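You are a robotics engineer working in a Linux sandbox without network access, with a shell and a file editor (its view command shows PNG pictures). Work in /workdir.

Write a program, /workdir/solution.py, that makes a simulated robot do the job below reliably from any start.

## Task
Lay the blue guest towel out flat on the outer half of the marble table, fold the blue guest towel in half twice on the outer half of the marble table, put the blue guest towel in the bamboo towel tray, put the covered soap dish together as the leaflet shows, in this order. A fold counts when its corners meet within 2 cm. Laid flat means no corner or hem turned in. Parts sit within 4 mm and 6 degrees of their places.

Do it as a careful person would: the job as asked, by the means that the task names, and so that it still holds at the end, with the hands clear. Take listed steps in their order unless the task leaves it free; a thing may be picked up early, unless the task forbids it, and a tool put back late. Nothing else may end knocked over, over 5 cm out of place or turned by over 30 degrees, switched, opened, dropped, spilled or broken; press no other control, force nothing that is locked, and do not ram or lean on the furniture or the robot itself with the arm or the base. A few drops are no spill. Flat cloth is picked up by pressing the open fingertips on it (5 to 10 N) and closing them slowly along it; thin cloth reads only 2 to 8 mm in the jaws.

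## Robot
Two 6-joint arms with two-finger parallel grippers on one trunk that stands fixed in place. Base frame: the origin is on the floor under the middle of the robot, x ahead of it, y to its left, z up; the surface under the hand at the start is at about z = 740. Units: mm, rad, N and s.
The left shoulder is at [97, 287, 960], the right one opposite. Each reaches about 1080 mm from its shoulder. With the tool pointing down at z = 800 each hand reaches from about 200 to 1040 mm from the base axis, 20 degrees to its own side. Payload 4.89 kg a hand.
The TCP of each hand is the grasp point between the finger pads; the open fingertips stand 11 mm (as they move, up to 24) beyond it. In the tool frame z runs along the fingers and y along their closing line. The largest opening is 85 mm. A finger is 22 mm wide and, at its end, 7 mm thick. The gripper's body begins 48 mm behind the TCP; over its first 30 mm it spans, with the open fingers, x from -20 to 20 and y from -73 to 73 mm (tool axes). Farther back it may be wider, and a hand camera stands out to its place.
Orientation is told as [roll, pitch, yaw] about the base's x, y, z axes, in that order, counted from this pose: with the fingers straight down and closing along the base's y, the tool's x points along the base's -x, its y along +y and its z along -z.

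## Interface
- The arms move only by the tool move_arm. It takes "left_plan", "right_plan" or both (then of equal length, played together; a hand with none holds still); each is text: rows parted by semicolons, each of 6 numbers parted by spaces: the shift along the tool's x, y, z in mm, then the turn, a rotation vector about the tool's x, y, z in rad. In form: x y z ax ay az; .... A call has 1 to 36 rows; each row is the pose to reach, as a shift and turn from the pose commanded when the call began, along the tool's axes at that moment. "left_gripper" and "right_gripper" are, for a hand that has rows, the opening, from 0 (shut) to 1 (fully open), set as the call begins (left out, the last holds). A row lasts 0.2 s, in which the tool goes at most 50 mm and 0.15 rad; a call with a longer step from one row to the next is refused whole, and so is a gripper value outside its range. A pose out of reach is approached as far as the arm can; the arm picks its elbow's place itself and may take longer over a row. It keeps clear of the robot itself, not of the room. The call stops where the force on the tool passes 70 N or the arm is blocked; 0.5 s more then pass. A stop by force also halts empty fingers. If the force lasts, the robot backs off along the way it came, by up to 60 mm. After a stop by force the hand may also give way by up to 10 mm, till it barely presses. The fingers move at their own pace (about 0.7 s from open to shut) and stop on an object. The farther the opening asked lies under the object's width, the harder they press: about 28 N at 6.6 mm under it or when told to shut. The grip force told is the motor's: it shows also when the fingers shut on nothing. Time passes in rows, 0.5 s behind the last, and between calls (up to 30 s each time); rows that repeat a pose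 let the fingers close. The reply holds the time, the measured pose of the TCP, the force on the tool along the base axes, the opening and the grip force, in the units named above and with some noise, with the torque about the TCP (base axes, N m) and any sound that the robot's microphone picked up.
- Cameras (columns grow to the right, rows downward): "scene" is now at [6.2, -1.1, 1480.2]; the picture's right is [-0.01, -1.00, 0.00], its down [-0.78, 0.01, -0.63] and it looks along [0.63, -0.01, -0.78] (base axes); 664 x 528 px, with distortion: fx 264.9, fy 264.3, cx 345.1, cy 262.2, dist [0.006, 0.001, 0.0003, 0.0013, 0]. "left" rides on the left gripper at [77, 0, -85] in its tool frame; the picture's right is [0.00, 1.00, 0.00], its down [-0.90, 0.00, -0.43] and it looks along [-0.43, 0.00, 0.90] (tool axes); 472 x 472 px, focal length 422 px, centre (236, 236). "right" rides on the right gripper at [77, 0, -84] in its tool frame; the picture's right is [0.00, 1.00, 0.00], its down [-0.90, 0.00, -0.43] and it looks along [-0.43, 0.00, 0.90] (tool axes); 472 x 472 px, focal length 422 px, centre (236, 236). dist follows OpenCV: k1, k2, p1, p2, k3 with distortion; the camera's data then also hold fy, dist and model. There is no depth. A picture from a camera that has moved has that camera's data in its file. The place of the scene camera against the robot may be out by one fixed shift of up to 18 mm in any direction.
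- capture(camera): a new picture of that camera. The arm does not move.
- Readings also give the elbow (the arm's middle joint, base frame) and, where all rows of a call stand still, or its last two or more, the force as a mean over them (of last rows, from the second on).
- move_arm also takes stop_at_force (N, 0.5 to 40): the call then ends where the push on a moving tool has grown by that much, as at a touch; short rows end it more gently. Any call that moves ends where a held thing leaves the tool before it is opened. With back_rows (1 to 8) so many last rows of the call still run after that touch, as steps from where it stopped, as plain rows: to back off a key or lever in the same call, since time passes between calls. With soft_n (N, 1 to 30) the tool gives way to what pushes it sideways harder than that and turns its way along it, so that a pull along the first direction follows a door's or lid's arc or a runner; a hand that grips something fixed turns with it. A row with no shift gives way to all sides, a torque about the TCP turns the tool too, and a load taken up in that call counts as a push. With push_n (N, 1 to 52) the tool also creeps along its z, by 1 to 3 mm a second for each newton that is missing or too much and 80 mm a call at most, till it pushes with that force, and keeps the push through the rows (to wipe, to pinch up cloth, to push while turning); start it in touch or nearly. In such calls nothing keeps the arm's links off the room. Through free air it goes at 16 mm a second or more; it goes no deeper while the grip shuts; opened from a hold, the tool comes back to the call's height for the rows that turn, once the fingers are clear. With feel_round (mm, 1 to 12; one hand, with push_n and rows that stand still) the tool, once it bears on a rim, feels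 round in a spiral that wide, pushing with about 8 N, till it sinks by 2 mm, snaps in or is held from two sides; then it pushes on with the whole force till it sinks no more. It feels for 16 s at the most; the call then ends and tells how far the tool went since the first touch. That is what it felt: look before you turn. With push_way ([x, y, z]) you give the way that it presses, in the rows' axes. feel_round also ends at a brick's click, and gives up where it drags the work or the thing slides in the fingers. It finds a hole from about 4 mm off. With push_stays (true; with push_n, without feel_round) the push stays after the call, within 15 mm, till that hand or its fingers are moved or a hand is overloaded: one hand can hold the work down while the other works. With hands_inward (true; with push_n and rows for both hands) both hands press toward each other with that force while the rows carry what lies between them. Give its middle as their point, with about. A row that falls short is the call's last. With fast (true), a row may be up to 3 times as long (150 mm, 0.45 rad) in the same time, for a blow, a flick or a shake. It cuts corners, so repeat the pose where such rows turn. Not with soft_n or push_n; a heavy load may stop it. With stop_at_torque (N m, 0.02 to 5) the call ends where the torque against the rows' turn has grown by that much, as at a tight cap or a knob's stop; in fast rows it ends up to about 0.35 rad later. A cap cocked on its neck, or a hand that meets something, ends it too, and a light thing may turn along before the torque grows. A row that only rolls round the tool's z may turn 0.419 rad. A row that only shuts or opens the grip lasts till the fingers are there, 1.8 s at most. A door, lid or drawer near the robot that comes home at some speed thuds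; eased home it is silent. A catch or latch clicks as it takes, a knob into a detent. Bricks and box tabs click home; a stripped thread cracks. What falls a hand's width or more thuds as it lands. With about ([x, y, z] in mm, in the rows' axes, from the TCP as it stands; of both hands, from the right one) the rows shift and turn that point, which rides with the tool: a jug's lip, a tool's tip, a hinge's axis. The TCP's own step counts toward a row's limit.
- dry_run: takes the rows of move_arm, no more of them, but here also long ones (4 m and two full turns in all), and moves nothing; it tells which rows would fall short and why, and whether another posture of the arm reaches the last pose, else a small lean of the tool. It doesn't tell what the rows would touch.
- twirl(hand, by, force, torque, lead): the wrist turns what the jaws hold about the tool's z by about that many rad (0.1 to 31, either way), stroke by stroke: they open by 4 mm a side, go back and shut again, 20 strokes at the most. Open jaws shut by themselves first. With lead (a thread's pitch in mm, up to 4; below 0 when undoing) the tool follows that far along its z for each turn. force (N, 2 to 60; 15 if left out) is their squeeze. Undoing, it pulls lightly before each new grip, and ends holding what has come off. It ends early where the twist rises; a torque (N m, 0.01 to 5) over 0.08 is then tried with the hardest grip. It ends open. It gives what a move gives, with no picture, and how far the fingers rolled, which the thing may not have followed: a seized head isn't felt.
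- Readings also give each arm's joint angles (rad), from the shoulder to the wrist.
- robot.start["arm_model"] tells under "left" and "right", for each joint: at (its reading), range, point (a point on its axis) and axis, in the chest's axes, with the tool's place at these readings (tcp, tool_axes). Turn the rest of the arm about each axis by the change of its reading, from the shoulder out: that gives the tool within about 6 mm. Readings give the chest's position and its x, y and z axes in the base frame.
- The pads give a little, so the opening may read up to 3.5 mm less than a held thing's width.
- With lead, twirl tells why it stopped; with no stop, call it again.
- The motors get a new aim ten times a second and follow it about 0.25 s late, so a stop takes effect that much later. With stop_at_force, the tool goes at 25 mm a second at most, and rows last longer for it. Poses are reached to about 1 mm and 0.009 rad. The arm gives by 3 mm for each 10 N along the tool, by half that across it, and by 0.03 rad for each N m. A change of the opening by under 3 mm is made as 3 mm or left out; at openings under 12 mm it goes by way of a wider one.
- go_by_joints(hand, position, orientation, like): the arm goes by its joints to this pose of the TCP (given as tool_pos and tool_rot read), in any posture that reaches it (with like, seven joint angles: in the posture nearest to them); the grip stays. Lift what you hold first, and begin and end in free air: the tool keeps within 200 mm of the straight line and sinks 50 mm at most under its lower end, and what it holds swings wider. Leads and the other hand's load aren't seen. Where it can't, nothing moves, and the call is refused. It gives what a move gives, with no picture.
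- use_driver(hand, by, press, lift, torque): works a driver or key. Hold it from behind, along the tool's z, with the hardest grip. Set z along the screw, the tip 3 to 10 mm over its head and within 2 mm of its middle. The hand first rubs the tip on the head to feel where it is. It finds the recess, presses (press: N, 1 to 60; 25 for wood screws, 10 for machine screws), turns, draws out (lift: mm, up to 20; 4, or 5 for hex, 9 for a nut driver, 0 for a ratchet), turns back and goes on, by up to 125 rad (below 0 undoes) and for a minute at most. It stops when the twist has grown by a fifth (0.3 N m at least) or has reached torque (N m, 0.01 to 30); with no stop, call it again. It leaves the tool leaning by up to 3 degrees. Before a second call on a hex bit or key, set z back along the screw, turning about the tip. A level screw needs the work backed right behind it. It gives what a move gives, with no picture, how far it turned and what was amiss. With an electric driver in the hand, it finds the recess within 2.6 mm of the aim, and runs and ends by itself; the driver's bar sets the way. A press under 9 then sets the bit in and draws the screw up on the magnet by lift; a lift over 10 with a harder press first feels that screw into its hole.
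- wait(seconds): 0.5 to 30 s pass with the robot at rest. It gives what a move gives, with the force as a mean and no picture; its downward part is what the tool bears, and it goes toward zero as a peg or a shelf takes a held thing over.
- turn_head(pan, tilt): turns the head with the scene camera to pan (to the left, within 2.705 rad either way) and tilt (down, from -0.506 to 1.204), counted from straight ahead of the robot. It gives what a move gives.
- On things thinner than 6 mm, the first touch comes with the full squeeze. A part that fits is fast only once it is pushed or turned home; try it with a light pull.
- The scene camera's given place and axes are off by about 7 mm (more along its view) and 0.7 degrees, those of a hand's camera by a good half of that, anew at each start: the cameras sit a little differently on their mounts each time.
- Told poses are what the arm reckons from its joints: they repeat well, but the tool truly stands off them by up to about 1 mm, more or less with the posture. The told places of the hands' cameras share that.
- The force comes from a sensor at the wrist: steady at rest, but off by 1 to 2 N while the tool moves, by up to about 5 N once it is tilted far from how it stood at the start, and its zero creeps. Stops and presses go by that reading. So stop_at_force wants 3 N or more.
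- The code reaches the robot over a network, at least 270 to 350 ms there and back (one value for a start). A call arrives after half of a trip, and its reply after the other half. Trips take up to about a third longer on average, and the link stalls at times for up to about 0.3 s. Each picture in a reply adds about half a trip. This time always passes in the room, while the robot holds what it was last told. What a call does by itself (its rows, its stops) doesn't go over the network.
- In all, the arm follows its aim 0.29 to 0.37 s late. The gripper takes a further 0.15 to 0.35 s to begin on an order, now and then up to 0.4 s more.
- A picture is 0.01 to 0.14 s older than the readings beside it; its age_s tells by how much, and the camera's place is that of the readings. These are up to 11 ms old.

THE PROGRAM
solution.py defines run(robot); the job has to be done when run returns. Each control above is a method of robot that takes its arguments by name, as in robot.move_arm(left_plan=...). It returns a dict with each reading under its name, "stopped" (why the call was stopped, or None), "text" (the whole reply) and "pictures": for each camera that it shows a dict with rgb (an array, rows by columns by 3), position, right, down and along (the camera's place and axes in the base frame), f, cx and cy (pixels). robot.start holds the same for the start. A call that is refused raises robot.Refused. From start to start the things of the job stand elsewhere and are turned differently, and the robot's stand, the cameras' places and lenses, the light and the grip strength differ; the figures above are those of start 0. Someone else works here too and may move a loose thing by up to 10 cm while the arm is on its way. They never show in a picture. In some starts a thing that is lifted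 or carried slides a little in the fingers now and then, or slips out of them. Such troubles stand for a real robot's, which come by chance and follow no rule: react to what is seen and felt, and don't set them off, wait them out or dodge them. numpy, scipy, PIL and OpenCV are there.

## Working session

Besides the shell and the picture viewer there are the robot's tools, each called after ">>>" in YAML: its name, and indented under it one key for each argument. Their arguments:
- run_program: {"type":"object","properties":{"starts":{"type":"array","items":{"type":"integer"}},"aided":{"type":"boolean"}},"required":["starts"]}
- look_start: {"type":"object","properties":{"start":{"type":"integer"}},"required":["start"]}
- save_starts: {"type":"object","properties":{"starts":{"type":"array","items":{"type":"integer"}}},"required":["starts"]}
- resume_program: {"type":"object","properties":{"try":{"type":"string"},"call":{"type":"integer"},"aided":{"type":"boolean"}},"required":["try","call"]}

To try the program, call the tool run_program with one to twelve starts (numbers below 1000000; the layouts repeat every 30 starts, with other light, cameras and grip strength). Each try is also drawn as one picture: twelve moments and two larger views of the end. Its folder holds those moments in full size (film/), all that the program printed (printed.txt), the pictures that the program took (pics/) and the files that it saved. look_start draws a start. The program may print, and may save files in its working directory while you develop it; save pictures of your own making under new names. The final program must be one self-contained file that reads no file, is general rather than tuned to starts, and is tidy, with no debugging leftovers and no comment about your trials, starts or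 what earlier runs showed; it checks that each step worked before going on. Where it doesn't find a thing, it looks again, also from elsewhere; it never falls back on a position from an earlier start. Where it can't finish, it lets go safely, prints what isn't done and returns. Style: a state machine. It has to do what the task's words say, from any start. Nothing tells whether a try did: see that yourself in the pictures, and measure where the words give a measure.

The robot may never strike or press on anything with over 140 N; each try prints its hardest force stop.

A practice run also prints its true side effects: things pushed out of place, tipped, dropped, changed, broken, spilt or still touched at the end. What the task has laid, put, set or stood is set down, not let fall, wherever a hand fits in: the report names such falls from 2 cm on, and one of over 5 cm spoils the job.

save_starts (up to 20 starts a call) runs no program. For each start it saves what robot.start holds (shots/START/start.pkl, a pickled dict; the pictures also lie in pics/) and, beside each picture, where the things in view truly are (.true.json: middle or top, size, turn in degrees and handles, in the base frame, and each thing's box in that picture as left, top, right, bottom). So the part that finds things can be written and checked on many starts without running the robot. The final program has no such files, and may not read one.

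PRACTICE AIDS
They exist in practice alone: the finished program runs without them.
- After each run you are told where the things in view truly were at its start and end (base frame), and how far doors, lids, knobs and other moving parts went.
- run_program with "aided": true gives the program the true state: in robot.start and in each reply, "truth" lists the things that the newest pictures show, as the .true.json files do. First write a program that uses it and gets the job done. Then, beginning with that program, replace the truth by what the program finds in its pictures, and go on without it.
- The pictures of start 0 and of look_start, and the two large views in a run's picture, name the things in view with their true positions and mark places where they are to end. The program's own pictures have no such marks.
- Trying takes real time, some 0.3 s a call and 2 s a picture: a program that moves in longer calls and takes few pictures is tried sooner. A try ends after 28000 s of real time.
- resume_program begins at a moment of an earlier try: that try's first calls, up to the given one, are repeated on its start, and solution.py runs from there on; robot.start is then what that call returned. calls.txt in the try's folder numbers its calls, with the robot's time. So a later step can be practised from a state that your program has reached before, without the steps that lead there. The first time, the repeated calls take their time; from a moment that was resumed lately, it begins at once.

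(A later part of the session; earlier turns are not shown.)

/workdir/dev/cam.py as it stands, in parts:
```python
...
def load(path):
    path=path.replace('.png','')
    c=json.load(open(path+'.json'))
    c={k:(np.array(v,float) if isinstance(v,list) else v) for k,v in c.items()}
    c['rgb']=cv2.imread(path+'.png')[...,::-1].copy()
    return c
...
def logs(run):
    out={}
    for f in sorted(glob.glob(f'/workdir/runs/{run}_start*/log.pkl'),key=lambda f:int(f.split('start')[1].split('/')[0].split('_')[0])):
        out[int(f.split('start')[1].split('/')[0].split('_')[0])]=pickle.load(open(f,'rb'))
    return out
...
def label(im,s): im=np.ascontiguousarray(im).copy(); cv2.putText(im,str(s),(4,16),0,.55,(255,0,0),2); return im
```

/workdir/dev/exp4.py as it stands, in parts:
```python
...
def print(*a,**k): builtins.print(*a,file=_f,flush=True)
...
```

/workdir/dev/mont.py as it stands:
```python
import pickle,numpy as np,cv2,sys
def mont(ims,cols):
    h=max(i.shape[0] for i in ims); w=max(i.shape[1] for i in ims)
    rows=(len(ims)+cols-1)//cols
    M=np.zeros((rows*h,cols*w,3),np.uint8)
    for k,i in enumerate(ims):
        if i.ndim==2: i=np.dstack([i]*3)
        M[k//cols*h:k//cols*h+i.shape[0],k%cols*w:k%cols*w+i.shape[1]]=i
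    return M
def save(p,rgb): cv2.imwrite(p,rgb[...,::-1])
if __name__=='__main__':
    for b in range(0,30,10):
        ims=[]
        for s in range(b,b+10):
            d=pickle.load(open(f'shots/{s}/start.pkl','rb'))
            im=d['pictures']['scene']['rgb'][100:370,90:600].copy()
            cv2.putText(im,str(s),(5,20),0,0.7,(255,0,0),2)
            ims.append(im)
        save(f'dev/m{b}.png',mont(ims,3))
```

>>> run_program:
  starts: [0,4,10,12,14,21]
  aided: true

```text
start 0: the program crashed; ended at 31 s after 16 calls; force stops 0; side effects: none; picture: runs/009_start0/film.png
truly, at the start (base frame, mm): blue guest towel middle [611.0, -11.0, 762.0], its own corners [[713.0, -77.0, 743.0], [600.0, -56.0, 743.0], [502.0, -104.0, 759.0], [613.0, 149.0, 748.0]], 29% lying open; outer half of the marble table top [613.0, 0.0, 740.0], turned 90.0 degrees; tray top [527.0, -401.0, 746.0], turned -90.0 degrees; bamboo drain grid middle [512.0, 440.0, 755.0], turned -120.0 degrees; lavender guest soap middle [429.0, 292.0, 757.0], turned -98.0 degrees; lavender guest soap middle [515.0, 263.0, 759.0], turned 147.0 degrees; china soap dish cover middle [744.0, 455.0, 786.0], turned -105.0 degrees; china soap dish middle [620.0, 355.0, 758.0], turned -90.0 degrees; soap board middle [608.0, 355.0, 744.0], turned -90.0 degrees; bamboo towel tray middle [527.0, -401.0, 754.0], turned -90.0 degrees
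truly, at the end (base frame, mm): blue guest towel middle [563.0, -45.0, 745.0], its own corners [[635.0, -174.0, 743.0], [384.0, -217.0, 746.0], [432.0, 174.0, 743.0], [722.0, 153.0, 747.0]], 90% lying open; outer half of the marble table top [613.0, 0.0, 740.0], turned 90.0 degrees; tray top [527.0, -401.0, 746.0], turned -90.0 degrees; bamboo drain grid middle [512.0, 440.0, 755.0], turned -120.0 degrees; lavender guest soap middle [429.0, 292.0, 757.0], turned -98.0 degrees; lavender guest soap middle [515.0, 263.0, 759.0], turned 147.0 degrees; china soap dish cover middle [744.0, 455.0, 786.0], turned -105.0 degrees; bamboo towel tray middle [527.0, -401.0, 754.0], turned -90.0 degrees; china soap dish middle [620.0, 355.0, 758.0], turned -90.0 degrees; soap board middle [608.0, 355.0, 744.0], turned -90.0 degrees
solution.py:10: RuntimeWarning: invalid value encountered in divide
  def unit(v): v=np.asarray(v,float); return v/np.linalg.norm(v)
  r = _umath_linalg.det(a, signature=signature)
Traceback (most recent call last):
  File "solution.py", line 185, in run
    try: job(robot)
         ~~~^^^^^^^
  File "solution.py", line 124, in job
    o=pinch(g,T,750,'A')
  File "solution.py", line 86, in pinch
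    g.go({h:(P[h]+60*UP,T[h][1]) for h in T},{**{h:(P[h],None) for h in T},'step':30},grip={h:T[h][2] for h in T},tag=tag+' down')
    ~~~~^^^^^^^^^^^^^^^^^^^^^^^^^^^^^^^^^^^^^^^^^^^^^^^^^^^^^^^^^^^^^^^^^^^^^^^^^^^^^^^^^^^^^^^^^^^^^^^^^^^^^^^^^^^^^^^^^^^^^^^^^^
  File "solution.py", line 40, in go
    V={h:Rot.from_matrix(cur[h][1].T@G[h][1]).as_rotvec() for h in hands}
         ~~~~~~~~~~~~~~~^^^^^^^^^^^^^^^^^^^^^
  File "scipy/spatial/transform/_rotation.pyx", line 1159, in scipy.spatial.transform._rotation.Rotation.from_matrix
numpy.linalg.LinAlgError: SVD did not converge

start 4: the program ran to its end; ended at 79 s after 42 calls; force stops 1, the hardest at 78 N; side effects: none; picture: runs/009_start4/film.png
truly, at the start (base frame, mm): blue guest towel middle [607.0, 2.0, 762.0], its own corners [[706.0, -71.0, 743.0], [595.0, -28.0, 743.0], [503.0, -64.0, 778.0], [642.0, 167.0, 746.0]], 29% lying open; outer half of the marble table top [613.0, 50.0, 740.0], turned 90.0 degrees; tray top [547.0, -306.0, 746.0], turned -89.0 degrees; bamboo drain grid middle [533.0, 346.0, 755.0], turned -91.0 degrees; lavender guest soap middle [427.0, 380.0, 757.0], turned 127.0 degrees; lavender guest soap middle [718.0, 331.0, 759.0], turned 85.0 degrees; china soap dish cover middle [759.0, 468.0, 787.0], turned 151.0 degrees; china soap dish middle [620.0, 405.0, 758.0], turned -90.0 degrees; soap board middle [608.0, 405.0, 744.0], turned -90.0 degrees; bamboo towel tray middle [547.0, -306.0, 754.0], turned -89.0 degrees
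truly, at the end (base frame, mm): blue guest towel middle [578.0, -137.0, 764.0], its own corners [[701.0, -150.0, 750.0], [431.0, -116.0, 751.0], [418.0, -121.0, 743.0], [620.0, -114.0, 743.0]], 33% lying open; outer half of the marble table top [613.0, 50.0, 740.0], turned 90.0 degrees; tray top [547.0, -306.0, 746.0], turned -89.0 degrees; bamboo drain grid middle [533.0, 346.0, 755.0], turned -91.0 degrees; lavender guest soap middle [427.0, 380.0, 757.0], turned 127.0 degrees; lavender guest soap middle [734.0, 347.0, 759.0], turned 85.0 degrees; china soap dish cover middle [759.0, 468.0, 787.0], turned 151.0 degrees; china soap dish middle [620.0, 405.0, 758.0], turned -90.0 degrees; soap board middle [608.0, 405.0, 744.0], turned -90.0 degrees; bamboo towel tray middle [547.0, -306.0, 754.0], turned -89.0 degrees

start 10: the program ran to its end; ended at 84 s after 43 calls; force stops 0; side effects: none; picture: runs/009_start10/film.png
truly, at the start (base frame, mm): blue guest towel middle [487.0, 90.0, 763.0], its own corners [[586.0, 13.0, 743.0], [470.0, 50.0, 743.0], [376.0, -4.0, 757.0], [494.0, 233.0, 768.0]], 24% lying open; outer half of the marble table top [513.0, 50.0, 740.0], turned 90.0 degrees; tray top [438.0, -337.0, 746.0], turned -88.0 degrees; bamboo drain grid middle [399.0, 442.0, 759.0], turned 164.0 degrees; lavender guest soap middle [362.0, 355.0, 759.0], turned -86.0 degrees; lavender guest soap middle [428.0, 355.0, 759.0], turned -93.0 degrees; china soap dish cover middle [633.0, 405.0, 787.0], turned -90.0 degrees; china soap dish middle [520.0, 405.0, 758.0], turned -90.0 degrees; soap board middle [508.0, 405.0, 744.0], turned -90.0 degrees; bamboo towel tray middle [438.0, -337.0, 754.0], turned -88.0 degrees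; soap dish leaflet middle [824.0, 206.0, 873.0], turned -90.0 degrees
truly, at the end (base frame, mm): blue guest towel middle [480.0, 0.0, 746.0], its own corners [[603.0, -25.0, 743.0], [374.0, -100.0, 742.0], [317.0, 191.0, 743.0], [615.0, 199.0, 753.0]], 75% lying open; outer half of the marble table top [513.0, 50.0, 740.0], turned 90.0 degrees; tray top [438.0, -337.0, 746.0], turned -88.0 degrees; bamboo drain grid middle [399.0, 442.0, 759.0], turned 164.0 degrees; lavender guest soap middle [362.0, 355.0, 759.0], turned -86.0 degrees; lavender guest soap middle [428.0, 355.0, 759.0], turned -93.0 degrees; china soap dish cover middle [633.0, 405.0, 787.0], turned -90.0 degrees; china soap dish middle [520.0, 405.0, 758.0], turned -90.0 degrees; soap board middle [508.0, 405.0, 744.0], turned -90.0 degrees; bamboo towel tray middle [438.0, -337.0, 754.0], turned -88.0 degrees

start 12: the program ran to its end; ended at 148 s after 84 calls; force stops 0; side effects: none; picture: runs/009_start12/film.png
truly, at the start (base frame, mm): blue guest towel middle [613.0, 166.0, 759.0], its own corners [[716.0, 85.0, 743.0], [602.0, 119.0, 742.0], [474.0, 94.0, 763.0], [625.0, 328.0, 746.0]], 33% lying open; outer half of the marble table top [613.0, 100.0, 740.0], turned 90.0 degrees; tray top [537.0, -306.0, 746.0], turned -91.0 degrees; bamboo drain grid middle [488.0, 559.0, 758.0], turned -15.0 degrees; lavender guest soap middle [471.0, 371.0, 759.0], turned 85.0 degrees; lavender guest soap middle [443.0, 462.0, 759.0], turned -7.0 degrees; china soap dish cover middle [766.0, 551.0, 785.0], turned 36.0 degrees; china soap dish middle [620.0, 455.0, 758.0], turned -90.0 degrees; soap board middle [608.0, 455.0, 744.0], turned -90.0 degrees; soap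 dish leaflet middle [909.0, 142.0, 873.0], turned -86.0 degrees; bamboo towel tray middle [537.0, -306.0, 754.0], turned -91.0 degrees
truly, at the end (base frame, mm): blue guest towel middle [557.0, 116.0, 757.0], its own corners [[606.0, 157.0, 743.0], [579.0, 152.0, 743.0], [570.0, 169.0, 742.0], [609.0, 234.0, 744.0]], 25% lying open; outer half of the marble table top [613.0, 100.0, 740.0], turned 90.0 degrees; tray top [537.0, -306.0, 746.0], turned -91.0 degrees; bamboo drain grid middle [488.0, 559.0, 758.0], turned -15.0 degrees; lavender guest soap middle [471.0, 371.0, 759.0], turned 85.0 degrees; lavender guest soap middle [443.0, 462.0, 759.0], turned -7.0 degrees; china soap dish cover middle [766.0, 551.0, 785.0], turned 36.0 degrees; bamboo towel tray middle [537.0, -306.0, 754.0], turned -91.0 degrees; china soap dish middle [620.0, 455.0, 758.0], turned -90.0 degrees; soap board middle [608.0, 455.0, 744.0], turned -90.0 degrees

start 14: the program ran to its end; ended at 88 s after 42 calls; force stops 0; side effects: none; picture: runs/009_start14/film.png
truly, at the start (base frame, mm): blue guest towel middle [635.0, 183.0, 760.0], its own corners [[717.0, 83.0, 743.0], [610.0, 139.0, 743.0], [480.0, 148.0, 743.0], [682.0, 340.0, 748.0]], 34% lying open; outer half of the marble table top [613.0, 150.0, 740.0], turned 90.0 degrees; tray top [539.0, -262.0, 746.0], turned -89.0 degrees; bamboo drain grid middle [492.0, 596.0, 759.0], turned -156.0 degrees; lavender guest soap middle [460.0, 399.0, 757.0], turned -136.0 degrees; lavender guest soap middle [485.0, 467.0, 759.0], turned 172.0 degrees; china soap dish cover middle [733.0, 505.0, 787.0], turned -90.0 degrees; china soap dish middle [620.0, 505.0, 758.0], turned -90.0 degrees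; soap board middle [608.0, 505.0, 744.0], turned -90.0 degrees; bamboo towel tray middle [539.0, -262.0, 754.0], turned -89.0 degrees
truly, at the end (base frame, mm): blue guest towel middle [627.0, 97.0, 750.0], its own corners [[627.0, 24.0, 743.0], [424.0, -16.0, 743.0], [607.0, 290.0, 763.0], [701.0, 262.0, 779.0]], 54% lying open; outer half of the marble table top [613.0, 150.0, 740.0], turned 90.0 degrees; tray top [539.0, -262.0, 746.0], turned -89.0 degrees; bamboo drain grid middle [492.0, 596.0, 759.0], turned -156.0 degrees; lavender guest soap middle [460.0, 399.0, 757.0], turned -136.0 degrees; lavender guest soap middle [485.0, 467.0, 759.0], turned 172.0 degrees; china soap dish cover middle [733.0, 505.0, 787.0], turned -90.0 degrees; bamboo towel tray middle [539.0, -262.0, 754.0], turned -89.0 degrees; china soap dish middle [620.0, 505.0, 758.0], turned -90.0 degrees; soap board middle [608.0, 505.0, 744.0], turned -90.0 degrees

start 21: the program ran to its end; ended at 80 s after 42 calls; force stops 0; side effects: none; picture: runs/009_start21/film.png
truly, at the start (base frame, mm): blue guest towel middle [614.0, 179.0, 763.0], its own corners [[708.0, 96.0, 743.0], [595.0, 139.0, 743.0], [509.0, 91.0, 747.0], [631.0, 321.0, 755.0]], 24% lying open; tray top [548.0, -180.0, 746.0], turned -90.0 degrees; bamboo drain grid middle [521.0, 624.0, 755.0], turned -73.0 degrees; lavender guest soap middle [427.0, 582.0, 757.0], turned 55.0 degrees; lavender guest soap middle [711.0, 449.0, 757.0], turned -58.0 degrees; china soap dish cover middle [742.0, 640.0, 787.0], turned 70.0 degrees; china soap dish middle [620.0, 555.0, 758.0], turned -90.0 degrees; soap board middle [608.0, 555.0, 744.0], turned -90.0 degrees; bamboo towel tray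 middle [548.0, -180.0, 754.0], turned -90.0 degrees
truly, at the end (base frame, mm): blue guest towel middle [566.0, 167.0, 748.0], its own corners [[652.0, -27.0, 771.0], [421.0, 38.0, 744.0], [418.0, 369.0, 743.0], [708.0, 362.0, 751.0]], 81% lying open; outer half of the marble table top [613.0, 200.0, 740.0], turned 90.0 degrees; tray top [548.0, -180.0, 746.0], turned -90.0 degrees; bamboo drain grid middle [521.0, 624.0, 755.0], turned -73.0 degrees; lavender guest soap middle [427.0, 582.0, 757.0], turned 55.0 degrees; lavender guest soap middle [711.0, 449.0, 757.0], turned -58.0 degrees; china soap dish cover middle [742.0, 640.0, 787.0], turned 70.0 degrees; bamboo towel tray middle [548.0, -180.0, 754.0], turned -90.0 degrees; china soap dish middle [620.0, 555.0, 758.0], turned -90.0 degrees; soap board middle [608.0, 555.0, 744.0], turned -90.0 degrees
```

```bash
cd /workdir; for s in 0 4 10 14 21; do echo == $s; grep -E "shut|towel (flat|miss|hang)|span|stopped|lift|wall" runs/009_start$s/log.txt | cut -c1-190 ; done
```

```text
== 0
 11.4 shut l [612.1 135.6 767.1] F[ 1.1 -0.9  6.1] w4.0 g28 | r [708.8 -56.1 774. ] F[1.6 0.5 7.4] w6.7 g28 
   towel Ashut [[725, -76, 743], [597, -68, 743], [471, -77, 760], [611, 136, 752]] open 0.35 top 794.0
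 16.1 lift l [ 461.4  138.4 1096.8] F[ -0.5 -17.5  -1.4] w4.4 g28 | r [ 462.7 -149.6 1098.3] F[ 1.6 18.1  0.5] w5.2 g28 
   towel hang [[498, -198, 981], [407, -165, 751], [386, 178, 829], [462, 138, 1083]] open 0.16 top 1096.0
span 284.1025340677709
   towel flat [[635, -174, 743], [384, -217, 746], [432, 174, 743], [722, 153, 747]] open 0.9 top 765.0
wall 175.96773886680603
== 4
 11.7 shut l [638.7 154.2 766.2] F[-0.3 -1.7  6.7] w3.8 g44 | r [703.  -49.6 775.1] F[1.2 1.8 7.8] w7.3 g31 
   towel Ashut [[711, -97, 744], [601, -37, 743], [504, -53, 774], [639, 156, 749]] open 0.32 top 805.0
 16.1 lift l [ 465.9  192.  1088.3] F[ -2.1 -22.2   0.6] w3.8 g44 | r [ 470.8  -46.1 1090.8] F[ 0.2 22.8  0.2] w6.6 g29 
   towel hang [[528, 1, 1026], [462, -85, 791], [407, 210, 822], [466, 189, 1070]] open 0.15 top 1100.0
span 231.57940833900577
   towel flat [[675, 37, 743], [479, -91, 743], [419, 216, 743], [713, 205, 747]] open 0.72 top 777.0
 38.9 shut l [707.7 200.  766.2] F[-1.2 -5.9  6.9] w3.5 g44 | r [662.8  34.1 768.9] F[0.6 4.8 7.8] w7.7 g26 
   towel Ashut [[665, 48, 742], [484, -87, 743], [435, 218, 743], [708, 202, 743]] open 0.67 top 775.0
 42.9 lift l [ 490.1  221.3 1068.2] F[ 0.6  0.7 -1.4] w0.0 g36 | r [ 484.3  -64.1 1068.8] F[ 0.3  0.6 -0.2] w7.3 g24 
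   towel hang [[471, -139, 1073], [431, -138, 823], [487, -137, 777], [507, -154, 928]] open 0.12 top 1099.0
span 447.5007563953592
   towel flat [[700, -150, 750], [431, -116, 751], [418, -121, 743], [620, -114, 743]] open 0.33 top 806.0
 71.3 shut l [588.7 -75.7 832.2] F[-0.1 -0.1 -0.1] w0.0 g35 | r [ 666.3 -144.7  823.1] F[ 0.2 -0.2  0.2] w0.0 g32 
   towel Ashut [[701, -150, 750], [431, -116, 751], [418, -121, 743], [620, -114, 743]] open 0.33 top 806.0
   towel miss [[701, -150, 750], [431, -116, 751], [418, -121, 743], [620, -114, 743]] open 0.33 top 806.0
wall 364.9797739982605
== 10
 11.8 shut l [494.  219.5 769.6] F[ 0.9 -0.3  7.4] w4.3 g31 | r [582.6  33.9 775.3] F[0.2 2.2 8.1] w4.9 g31 
   towel Ashut [[588, -3, 761], [476, 29, 743], [363, 24, 775], [506, 219, 763]] open 0.3 top 793.0
 16.1 lift l [ 362.9  209.2 1098. ] F[ 0.3 -3.1 -0.1] w4.1 g31 | r [ 363.8  -88.2 1098.2] F[ 0.3  2.4 -0.3] w4.1 g31 
   towel hang [[377, -30, 1076], [402, -61, 791], [261, 219, 831], [372, 206, 1092]] open 0.13 top 1092.0
span 307.50163165967314
   towel flat [[599, -25, 743], [390, -52, 743], [331, 257, 743], [619, 235, 754]] open 0.78 top 773.0
 37.8 shut l [608.5 235.  767.8] F[-1.3 -0.4  7.3] w2.3 g31 | r [586.4 -24.6 767.7] F[0.1 1.2 6.6] w4.9 g31 
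   towel Ashut [[588, -25, 745], [394, -46, 743], [345, 266, 743], [608, 234, 759]] open 0.8 top 778.0
 42.1 lift l [ 360.8  204.8 1098.3] F[ -0.3 -25.5  -0.1] w2.3 g31 | r [ 362.5  -83.  1099.6] F[-0.2 24.9 -0.4] w4.9 g31 
   towel hang [[362, -80, 1078], [339, -76, 811], [347, 193, 797], [362, 201, 1090]] open 0.1 top 1101.0
span 280.314682579564
   towel flat [[603, -81, 743], [347, -102, 743], [329, 201, 743], [620, 197, 754]] open 0.81 top 767.0
 65.0 shut l [616.5 199.4 767.7] F[-1.3 -2.2  7.4] w3.2 g30 | r [592.8 -95.4 769.9] F[-0.6  3.6  7.1] w6.7 g16 
   towel Ashut [[586, -79, 742], [361, -101, 742], [338, 214, 743], [618, 199, 755]] open 0.79 top 765.0
 70.3 lift l [ 361.6  205.7 1097. ] F[ -0.9 -16.6   0.7] w3.5 g30 | r [ 362.   -86.5 1096.8] F[ 0.9 17.  -1.4] w4.3 g31 
   towel hang [[343, -4, 1025], [403, -101, 789], [321, 195, 802], [363, 202, 1085]] open 0.16 top 1093.0
span 286.80043282516044
   towel flat [[603, -25, 743], [374, -100, 742], [317, 191, 743], [615, 199, 753]] open 0.75 top 786.0
wall 479.96371722221375
== 14
 14.0 shut l [675.7 328.3 767.6] F[-0.3 -0.7  7.1] w3.6 g31 | r [719.4 104.3 775.1] F[1.2 1.3 6.9] w6.8 g6 
   towel Ashut [[718, 59, 749], [610, 106, 743], [474, 168, 743], [675, 329, 759]] open 0.38 top 800.0
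 18.6 lift l [ 460.2  278.5 1096.4] F[ 0.8 -4.8 -0.4] w2.8 g31 | r [ 463.3  -18.3 1099.2] F[ 0.4  4.6 -0.7] w4.0 g31 
   towel hang [[514, 24, 1060], [457, -53, 787], [423, 281, 796], [460, 279, 1088]] open 0.15 top 1093.0
span 297.321800074769
   towel flat [[699, 47, 743], [413, -22, 743], [420, 305, 743], [712, 288, 750]] open 0.8 top 768.0
 40.4 shut l [702.4 290.  767.9] F[-0.6 -2.7  6.6] w2.4 g31 | r [688.5  50.7 767.4] F[-0.9  4.   7.3] w10.8 g26 
   towel Ashut [[692, 49, 745], [419, -17, 743], [443, 313, 743], [704, 284, 758]] open 0.78 top 765.0
 44.7 lift l [ 462.6  270.3 1097.4] F[  0.7 -30.7  -1.5] w3.2 g31 | r [ 460.3  -10.6 1097.1] F[ 0.8 30.8  0.1] w4.8 g31 
   towel hang [[503, 15, 953], [434, -36, 751], [498, 54, 743], [422, 93, 892]] open 0.14 top 1095.0
span 319.1190744879538
   towel flat [[665, -44, 743], [392, -60, 743], [559, 45, 743], [510, 66, 792]] open 0.31 top 795.0
 68.1 shut l [520.7  57.5 779.5] F[ 1.6 -0.3  6.5] w10.8 g31 | r [665.4 -30.8 772.5] F[0.4 1.1 6.9] w4.0 g31 
   towel Ashut [[667, -41, 742], [394, -61, 743], [551, 51, 741], [520, 54, 788]] open 0.3 top 789.0
 73.1 lift l [ 464.2  268.  1099.1] F[ -0.7 -40.7   0.1] w10.0 g28 | r [ 461.1   -7.6 1099.7] F[ 1.1 40.9 -1.3] w4.8 g30 
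   towel hang [[483, 18, 929], [409, -17, 806], [460, 265, 948], [453, 279, 1084]] open 0.18 top 1087.0
span 274.220726955817
   towel flat [[627, 24, 743], [424, -16, 743], [607, 290, 763], [701, 262, 779]] open 0.54 top 779.0
wall 513.335155248642
== 21
  9.4 shut l [636.4 308.6 768.4] F[-1.3  0.2  7.8] w2.4 g44 | r [705.3 117.6 776.9] F[-0.2  2.2  8.6] w3.2 g43 
   towel Ashut [[708, 90, 761], [607, 105, 743], [512, 92, 751], [641, 311, 758]] open 0.28 top 803.0
 13.9 lift l [ 461.3  344.5 1097.1] F[ 0.  -2.8  0. ] w2.0 g44 | r [ 463.7   48.1 1097.4] F[ 0.7  2.8 -0.7] w3.2 g44 
   towel hang [[514, 47, 1077], [494, 85, 791], [419, 380, 815], [465, 342, 1088]] open 0.14 top 1088.0
span 298.608682509338
   towel flat [[721, 72, 743], [498, 98, 743], [409, 368, 743], [704, 368, 743]] open 0.75 top 769.0
 35.7 shut l [697.1 359.8 768.7] F[-0.6 -5.5  7.3] w2.4 g44 | r [711.4  78.  772.5] F[-1.1  4.1  7.7] w4.8 g44 
   towel Ashut [[727, 64, 747], [510, 101, 743], [419, 369, 743], [693, 362, 753]] open 0.76 top 768.0
 40.1 lift l [ 464.7  345.4 1097.9] F[-0.3 -5.4 -0.1] w2.0 g44 | r [ 462.5   47.7 1097.1] F[ 0.   5.  -0.7] w4.8 g44 
   towel hang [[511, 51, 1066], [470, 64, 785], [410, 353, 798], [462, 349, 1083]] open 0.13 top 1085.0
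span 298.1280726623219
   towel flat [[712, 41, 743], [457, 56, 743], [403, 347, 743], [696, 349, 751]] open 0.79 top 778.0
 61.5 shut l [688.3 343.5 768.7] F[-1.6 -1.3  7.7] w3.6 g44 | r [699.9  31.3 772.7] F[-1.9 -0.6  6.9] w3.2 g44 
   towel Ashut [[732, 65, 745], [471, 59, 743], [417, 354, 743], [689, 342, 752]] open 0.79 top 771.0
 66.0 lift l [ 461.7  345.9 1096.7] F[ 0.3 -0.3  0. ] w3.6 g44 | r [ 461.5   47.4 1095.2] F[ 0.2  0.  -0.6] w2.4 g44 
   towel hang [[474, -31, 1002], [443, 69, 766], [437, 370, 795], [463, 355, 1080]] open 0.12 top 1085.0
span 317.60506879585
   towel flat [[652, -27, 771], [421, 38, 744], [418, 369, 743], [708, 362, 751]] open 0.81 top 793.0
wall 459.7164764404297
```

```bash
cd /workdir && cat runs/009_start12/log.txt | cut -c1-200 | grep -v " open \| over \| off "; grep towel runs/009_start12/log.txt | cut -c1-140
```

```text
variant 1
  2.2  l [ 483.1  264.7 1099.6] F[ 0.2  0.  -1.5] w85.3 g0 | r [ 483.2  -55.1 1100. ] F[ 0.  -0.1  0.7] w85.3 g0 
  6.3 A down l [622.2 315.2 771.3] F[ 0.5 -0.9  0.4] w50.4 g0 | r [706.4 104.1 769.6] F[-0.6 -0.6  7.1] w67.0 g2 
  7.8 push l [621.9 315.2 764.3] F[-0.6  0.2  3.3] w50.4 g1 | r [706.6 103.9 769.3] F[-0.9 -0.3  7. ] w67.3 g2 
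 11.8 shut l [622.6 314.6 766.9] F[-0.4 -0.4  6.3] w4.0 g29 | r [706.5 103.3 776. ] F[-0.6 -1.5  7.2] w3.2 g28 
 16.3 lift l [ 462.1  245.3 1096. ] F[ 0.7  0.4 -0.6] w3.6 g29 | r [ 463.6  -53.6 1097.6] F[ 0.8 -0.6 -0.2] w2.9 g29 
 19.4 stretch l [ 462.2  291.  1096. ] F[ 0.1 -1.3 -0.4] w3.6 g29 | r [ 463.   -99.  1098.6] F[-0.1  0.7 -0.5] w2.9 g29 
span 388.00948706409696
 24.9 lay l [690.8 288.7 772.7] F[-0.3 -1.6 -0.1] w3.6 g29 | r [692.9 -98.1 772.6] F[-0.7  0.1  0.9] w2.9 g29 
 33.6 A down l [707.4 296.  771.7] F[ 0.4 -0.1 -0.2] w50.0 g0 | r [ 730.1 -114.1  771.4] F[-0.3 -0.6  1.3] w50.0 g0 
 35.1 push l [707.3 296.  764.2] F[-0.1  0.7  4.1] w50.0 g0 | r [ 729.9 -113.9  764.8] F[ 0.1 -0.7  1.6] w50.0 g0 
 36.6 push l [707.3 296.  763.8] F[-0.6  0.7  6. ] w50.4 g2 | r [ 730.1 -114.1  763.4] F[-0.2 -1.4  6. ] w50.4 g1 
 39.8 shut l [707.1 294.6 766.9] F[-0.6 -3.8  6.5] w4.3 g29 | r [ 728.9 -112.2  766.7] F[-1.2  4.1  6.4] w2.9 g29 
 44.4 lift l [ 462.   245.7 1095.5] F[-0.2  0.3 -0.5] w4.0 g28 | r [ 464.4  -55.6 1096.4] F[ 0.1 -0.3 -0.2] w2.9 g29 
 47.8 stretch l [ 462.1  300.6 1096.2] F[ 0.7 -2.  -0.3] w4.0 g29 | r [ 464.7 -109.6 1096.9] F[-0.4  2.  -0.1] w2.9 g29 
span 408.20883705741886
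 53.5 lay l [691.6 300.  771.9] F[-0.6 -1.8  0.3] w4.0 g29 | r [ 689.3 -108.8  771.6] F[-0.8  1.6  1.6] w2.9 g28 
 62.4 F1 down l [568.1 296.8 767.2] F[ 0.2  0.8 -0.1] w56.2 g0 | r [572.1 -85.7 767.4] F[ 0.3 -0.2  0.3] w56.2 g0 
 63.9 push l [568.  296.6 762.9] F[-0.1  0.5  6. ] w56.5 g1 | r [572.3 -85.5 763.1] F[-0.1  0.2  5.1] w56.2 g0 
 67.4 shut l [568.6 296.2 767.3] F[1.5 0.7 6.5] w4.3 g29 | r [572.9 -85.3 767.1] F[1.6 0.  7.1] w4.7 g29 
 70.9 lift l [572.7 287.6 903.2] F[ 0.2  0.8 -1.4] w4.3 g29 | r [572.7 -97.5 903.1] F[ 0.2 -0.5 -0.1] w4.3 g29 
 76.2 lay l [481.4 286.6 772.6] F[ 0.5 -1.   0.5] w4.3 g29 | r [481.7 -96.9 772.1] F[0.4 1.4 1. ] w4.3 g28 
fold1 err [ 67. -30.   0.] [14. -5.  5.]
 87.7  l [482.7 426.  946.9] F[-0.3  0.1  0. ] w36.4 g0 | r [525.7  89.5 895.9] F[ 0.  -0.8  0. ] w36.4 g0 
 89.4 F2 down r [525.9  89.5 766.9] F[-0.1 -0.6  0.8] w70.6 g1 
 91.0 push r [525.8  89.4 762.6] F[-0.6 -0.9  4.8] w70.9 g1 
 94.5 shut r [526.4  89.5 770.1] F[-0.4 -1.3  6.7] w13.3 g29 
 98.5 lift r [538.7 134.9 975.1] F[-0.6 -0.4 -0.8] w10.1 g26 
104.5 lay r [537.8   7.6 777.1] F[-0.2  1.2  3.4] w9.4 g23 
110.9  r [483.9  94.6 956.9] F[-0.3 -0.2  0.1] w45.4 g0 
fold2 err [[27, 4, 0], [0, 0, 0], [-9, 18, -1], [32, 82, 0]]
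113.7 C down r [537.5 -35.6 773.9] F[-0.5 -0.2  0.1] w69.8 g0 
115.6 push r [537.1 -34.2 764.6] F[-0.2 -0.2  1.1] w69.8 g1 
117.5 push r [538.1 -33.6 762.4] F[-1.9 -1.7  7. ] w70.9 g2 
119.6 shut r [537.2 -33.2 763.6] F[-1.4 -2.   6.9] w0.0 g23 
124.4 carry r [ 537.8 -206.6 1006.4] F[0.5 0.  0.2] w0.0 g23 
129.8 lay r [ 537.9 -398.   784.5] F[ 0.1 -0.7  0.3] w0.0 g23 
136.5  r [ 488.2 -306.7  958.3] F[ 0.5 -0.2 -0.1] w45.4 g0 
tray err [[27, 4, -1], [0, 0, 0], [-9, 18, -2], [32, 80, -1]]
140.5  r [561.5 124.  785.6] F[0.  0.4 2. ] w30.2 g0 
142.4 push r [561.3 123.7 785.1] F[-0.8 -0.2  2.9] w30.2 g1 
143.9 rub r [561.6 134.6 784.6] F[-0.4 -1.9  3.4] w29.9 g0 
147.4  r [ 485.  -305.5  957.6] F[-0.1  0.  -0.1] w29.9 g0 
rub err [[27, 5, 0], [0, 0, 0], [-9, 17, -1], [30, 82, 1]]
wall 762.9351785182953
   towel  [[716, 85, 743], [602, 119, 742], [474, 94, 763], [625, 328, 746]] open 0.33 top 804.0
   towel first [[716, 85, 743], [602, 119, 742], [474, 94, 763], [625, 328, 746]] open 0.33 top 804.0
   towel Ashut [[721, 94, 754], [611, 106, 743], [460, 111, 743], [621, 316, 747]] open 0.36 top 796.0
   towel hang [[468, -114, 1073], [489, -108, 805], [406, 320, 815], [462, 293, 1077]] open 0.13 top 1088.0
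   towel flat [[739, -122, 754], [479, -106, 743], [421, 312, 743], [716, 305, 743]] open 0.97 top 755.0
   towel Ashut [[728, -115, 760], [484, -114, 743], [438, 306, 743], [708, 296, 745]] open 0.98 top 760.0
   towel hang [[463, -112, 1090], [494, -94, 808], [400, 332, 819], [463, 301, 1074]] open 0.16 top 1090.0
   towel flat [[718, -115, 748], [430, -115, 743], [420, 328, 743], [714, 324, 743]] open 1.0 top 750.0
   towel F1shut [[698, -116, 745], [451, -116, 743], [443, 330, 743], [692, 326, 743]] open 0.91 top 761.0
   towel F1hang [[585, -125, 752], [571, -122, 755], [557, 318, 748], [585, 310, 751]] open 0.11 top 896.0
   towel F1end [[625, -113, 748], [611, -108, 743], [545, 318, 743], [612, 288, 743]] open 0.4 top 775.0
   towel F1open [[625, -113, 748], [611, -108, 743], [545, 318, 743], [612, 288, 743]] open 0.39 top 774.0
   towel fold1 [[625, -113, 748], [611, -108, 743], [545, 318, 743], [612, 288, 743]] open 0.39 top 774.0
   towel F2shut [[617, -96, 749], [605, -90, 743], [536, 294, 743], [606, 271, 743]] open 0.34 top 782.0
   towel F2hang [[598, 83, 756], [585, 113, 744], [550, 153, 743], [610, 204, 744]] open 0.1 top 974.0
   towel F2end [[606, 142, 743], [579, 138, 743], [570, 156, 742], [610, 218, 743]] open 0.24 top 793.0
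   towel F2open [[606, 142, 743], [579, 138, 743], [570, 156, 742], [611, 220, 743]] open 0.24 top 793.0
   towel fold2 [[606, 142, 743], [579, 138, 743], [570, 156, 742], [611, 220, 743]] open 0.24 top 793.0
   towel Cshut [[606, 142, 743], [579, 138, 744], [570, 156, 742], [611, 218, 743]] open 0.25 top 792.0
   towel Chang [[606, 142, 743], [579, 138, 744], [570, 156, 742], [611, 218, 743]] open 0.25 top 792.0
   towel Cend [[606, 142, 743], [579, 138, 744], [570, 156, 742], [611, 218, 743]] open 0.25 top 792.0
   towel Copen [[606, 142, 743], [579, 138, 744], [570, 156, 742], [611, 218, 743]] open 0.25 top 792.0
   towel tray [[606, 142, 743], [579, 138, 744], [570, 156, 742], [611, 218, 743]] open 0.25 top 792.0
   towel rub [[606, 157, 743], [579, 152, 743], [570, 169, 742], [609, 234, 744]] open 0.25 top 786.0
```

```bash
cd /workdir && python -c "
import sys; sys.path.insert(0,'dev')
from cam import *
D=logs('009')
ims=[]
for s,L in D.items():
  for e in L:
    if e['tag']=='flat' and e['cam']=='right': ims.append(label(cv2.resize(e['pic']['rgb'],None,fx=.66,fy=.66,interpolation=cv2.INTER_AREA)[::-1,::-1],'%d'%s))
save('dev/a.png',mont(ims,6))
L=D[12]
ims=[label(e['pic']['rgb'] if e['cam']!='scene' else cv2.resize(e['pic']['rgb'][100:336,200:436],None,fx=2,fy=2),e['tag']+' '+e['cam']) for e in L if e['tag'][:2] in ('F1','F2','fo')]
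ims=[cv2.resize(i,None,fx=.66,fy=.66,interpolation=cv2.INTER_AREA) for i in ims]
save('dev/b.png',mont(ims,6))
"
```

```text
(no output)
```

View /workdir/dev/a.png

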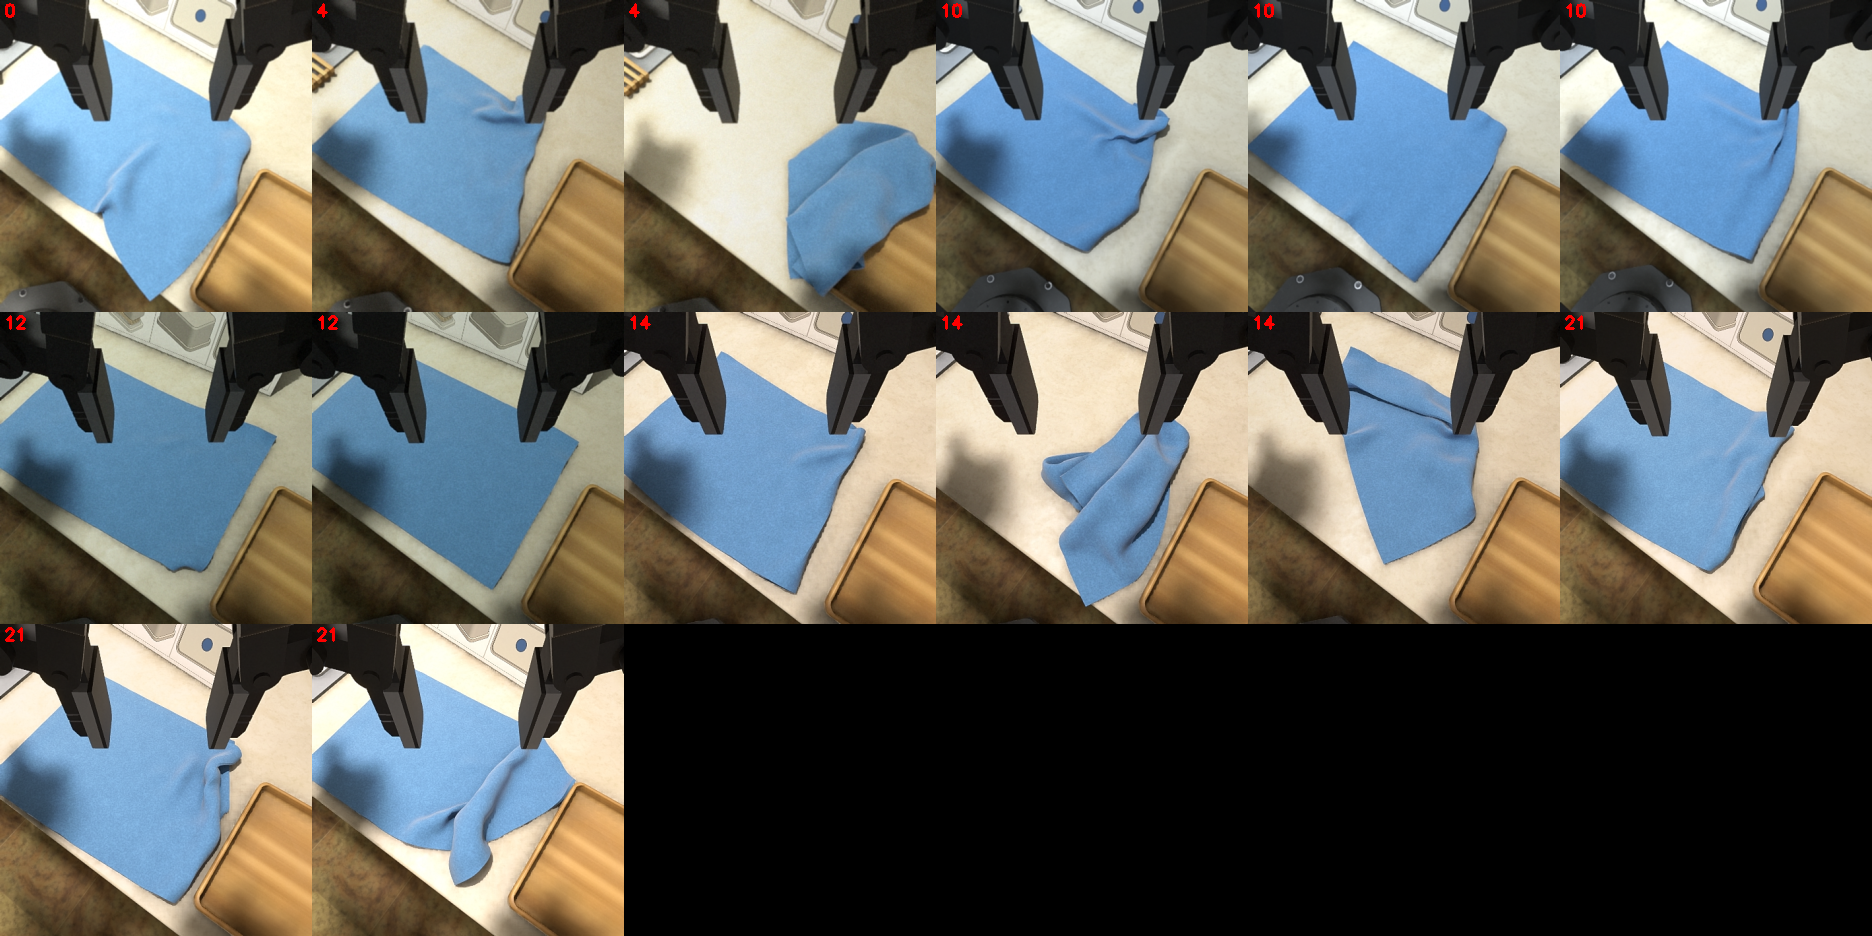

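View /workdir/dev/b.png

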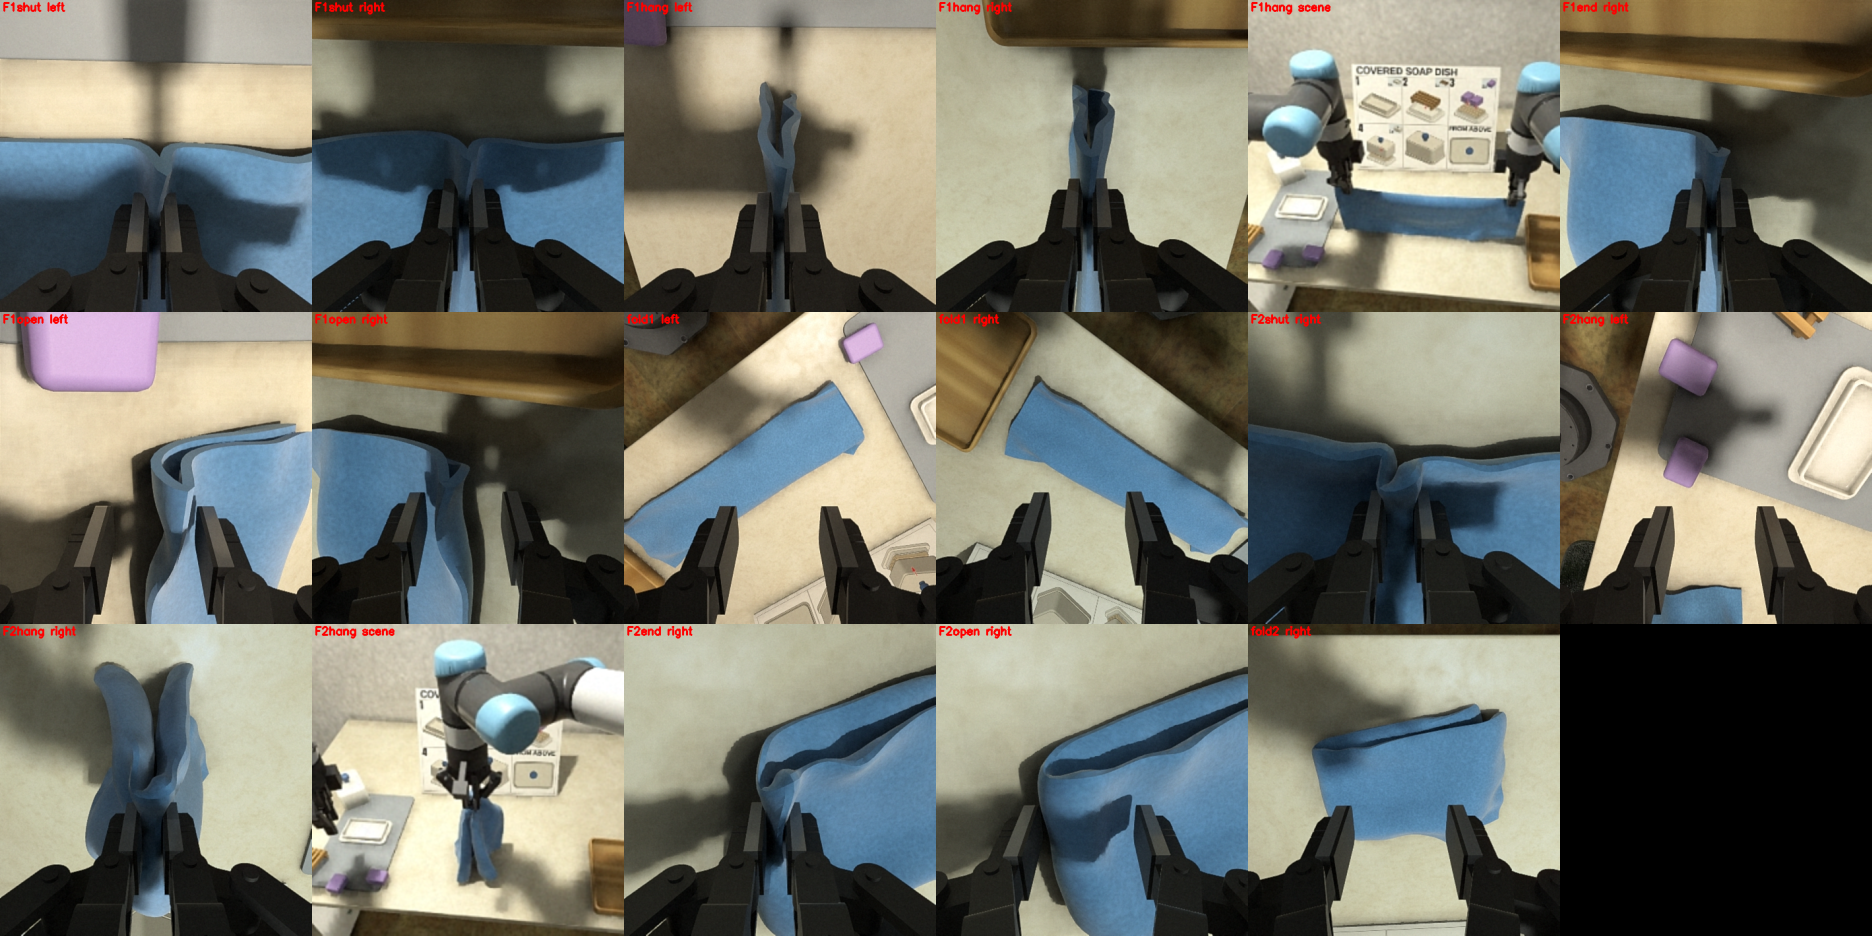

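```bash
cd /workdir && python -c "
import json,numpy as np,pickle
for s in range(30):
    T=json.load(open(f'shots/{s}/pics/000_scene.true.json'))['things']
    n={}
    for t in T: n.setdefault(t['name'],[]).append(t)
    for c in ('left','right'):
        for t in json.load(open(f'shots/{s}/pics/000_{c}.true.json'))['things']:
            if t['name'] not in n: n[t['name']]=[t]
    b=n['soap board'][0]['centre']; tx,ty=b[0]+5,b[1]-355
    tr=n['tray'][0]
    so=min([t['centre'][1]-ty for k in ('lavender guest soap','bamboo drain grid') for t in n.get(k,[])])
    lf=n.get('soap dish leaflet',[{}])[0]
    print(s,int(tx),int(ty),'tray',np.array(tr['top'][:2])-[tx,ty],'minpart',so,'leaf',np.array(lf.get('centre',[0,0])[:2])-[tx,ty],[v for k,v in lf.items() if 'turn' in k or 'yaw' in k])
print(json.dumps(T[:3]))
d=pickle.load(open('shots/0/start.pkl','rb')); print(d['arm_model']['left'])
"
```

```text
0 613 0 tray [ -86. -401.] minpart 263.0 leaf [-613.    0.] []
1 663 150 tray [ -68. -312.] minpart 305.0 leaf [-663. -150.] []
2 613 50 tray [ -69. -300.] minpart 251.0 leaf [-613.  -50.] []
3 513 200 tray [ -69. -379.] minpart 251.0 leaf [279.  17.] [-107.0]
4 613 50 tray [ -66. -356.] minpart 281.0 leaf [-613.  -50.] []
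5 563 100 tray [ -82. -354.] minpart 250.0 leaf [-563. -100.] []
6 663 100 tray [ -83. -359.] minpart 273.0 leaf [-663. -100.] []
7 563 150 tray [ -82. -355.] minpart 289.0 leaf [305.  71.] [-84.0]
8 663 50 tray [ -65. -380.] minpart 262.0 leaf [-663.  -50.] []
9 663 100 tray [ -85. -380.] minpart 253.0 leaf [-663. -100.] []
10 513 50 tray [ -75. -387.] minpart 305.0 leaf [311. 156.] [-90.0]
11 563 150 tray [ -67. -382.] minpart 255.0 leaf [237.   4.] [-73.0]
12 613 100 tray [ -76. -406.] minpart 271.0 leaf [296.  42.] [-86.0]
13 613 150 tray [ -66. -337.] minpart 270.0 leaf [-613. -150.] []
14 613 150 tray [ -74. -412.] minpart 249.0 leaf [-613. -150.] []
15 713 150 tray [ -62. -312.] minpart 332.0 leaf [-713. -150.] []
16 613 100 tray [ -80. -315.] minpart 249.0 leaf [-613. -100.] []
17 663 50 tray [ -72. -389.] minpart 251.0 leaf [302.  45.] [-97.0]
18 563 50 tray [ -70. -391.] minpart 276.0 leaf [-563.  -50.] []
19 663 100 tray [ -78. -282.] minpart 249.0 leaf [-663. -100.] []
20 613 150 tray [ -88. -345.] minpart 255.0 leaf [-613. -150.] []
21 613 200 tray [ -65. -380.] minpart 249.0 leaf [-613. -200.] []
22 613 50 tray [ -27. -275.] minpart 252.0 leaf [-613.  -50.] []
23 713 50 tray [ -78. -345.] minpart 305.0 leaf [-713.  -50.] []
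24 513 100 tray [ -71. -318.] minpart 295.0 leaf [-513. -100.] []
25 713 0 tray [ -67. -409.] minpart 293.0 leaf [-713.    0.] []
26 513 50 tray [ -75. -323.] minpart 272.0 leaf [269.   7.] [-72.0]
27 563 150 tray [ -50. -273.] minpart 305.0 leaf [283.  54.] [-88.0]
28 663 100 tray [ -65. -380.] minpart 251.0 leaf [-663. -100.] []
29 713 50 tray [ -83. -396.] minpart 204.0 leaf [-713.  -50.] []
[{"name": "blue guest towel", "centre": [704.0, -4.0, 760.0], "corners": [[614.0, 62.0, 756.0], [597.0, -83.0, 762.0], [827.0, -57.0, 754.0], [720.0, 162.0, 747.0]], "top_z": 808.0, "own_corners": [[803.0, -79.0, 743.0], [696.0, -45.0, 743.0], [600.0, -83.0, 780.0], [720.0, 162.0, 747.0]], "lies_open": 0.3, "box": [309, 231, 383, 285]}, {"name": "outer half of the marble table", "top": [713.0, 50.0, 740.0], "size": [1270.0, 420.0], "yaw": 90.0}, {"name": "tray", "top": [630.0, -346.0, 746.0], "size": [288.0, 208.0], "yaw": -89.0}]
{'at': [-0.27489, 0.21764, 0.0, 1.72788, 1.94395, 1.57062, -0.27279], 'range': [[-2.96706, 2.96706], [-1.65806, 1.95477], [0.0, 0.0], [0.03491, 2.86234], [-1.15192, 4.76475], [-2.96706, 2.96706], [-3.05433, 3.05433]], 'point': [[60.0, 420.0, 0.0], [97.5, 287.2, 0.0], [97.5, 287.2, 0.0], [150.2, 438.2, 415.0], [501.3, 537.2, 271.5], [535.8, 415.0, 271.5], [631.9, 442.0, 171.4]], 'axis': [[0.0, 0.0, -1.0], [-0.2714, 0.9625, 0.0], [0.0, 0.0, 0.0], [-0.2714, 0.9625, 0.0], [0.2714, -0.9625, 0.0], [0.9625, 0.2714, -0.0015], [0.0014, 0.0007, 1.0]], 'slides': [False, False, False, False, False, False, False], 'tcp': [631.7, 441.9, 29.3], 'tool_axes': [[-1.0, -0.002, 0.0014], [-0.002, 1.0, -0.0007], [-0.0014, -0.0007, -1.0]]}
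```

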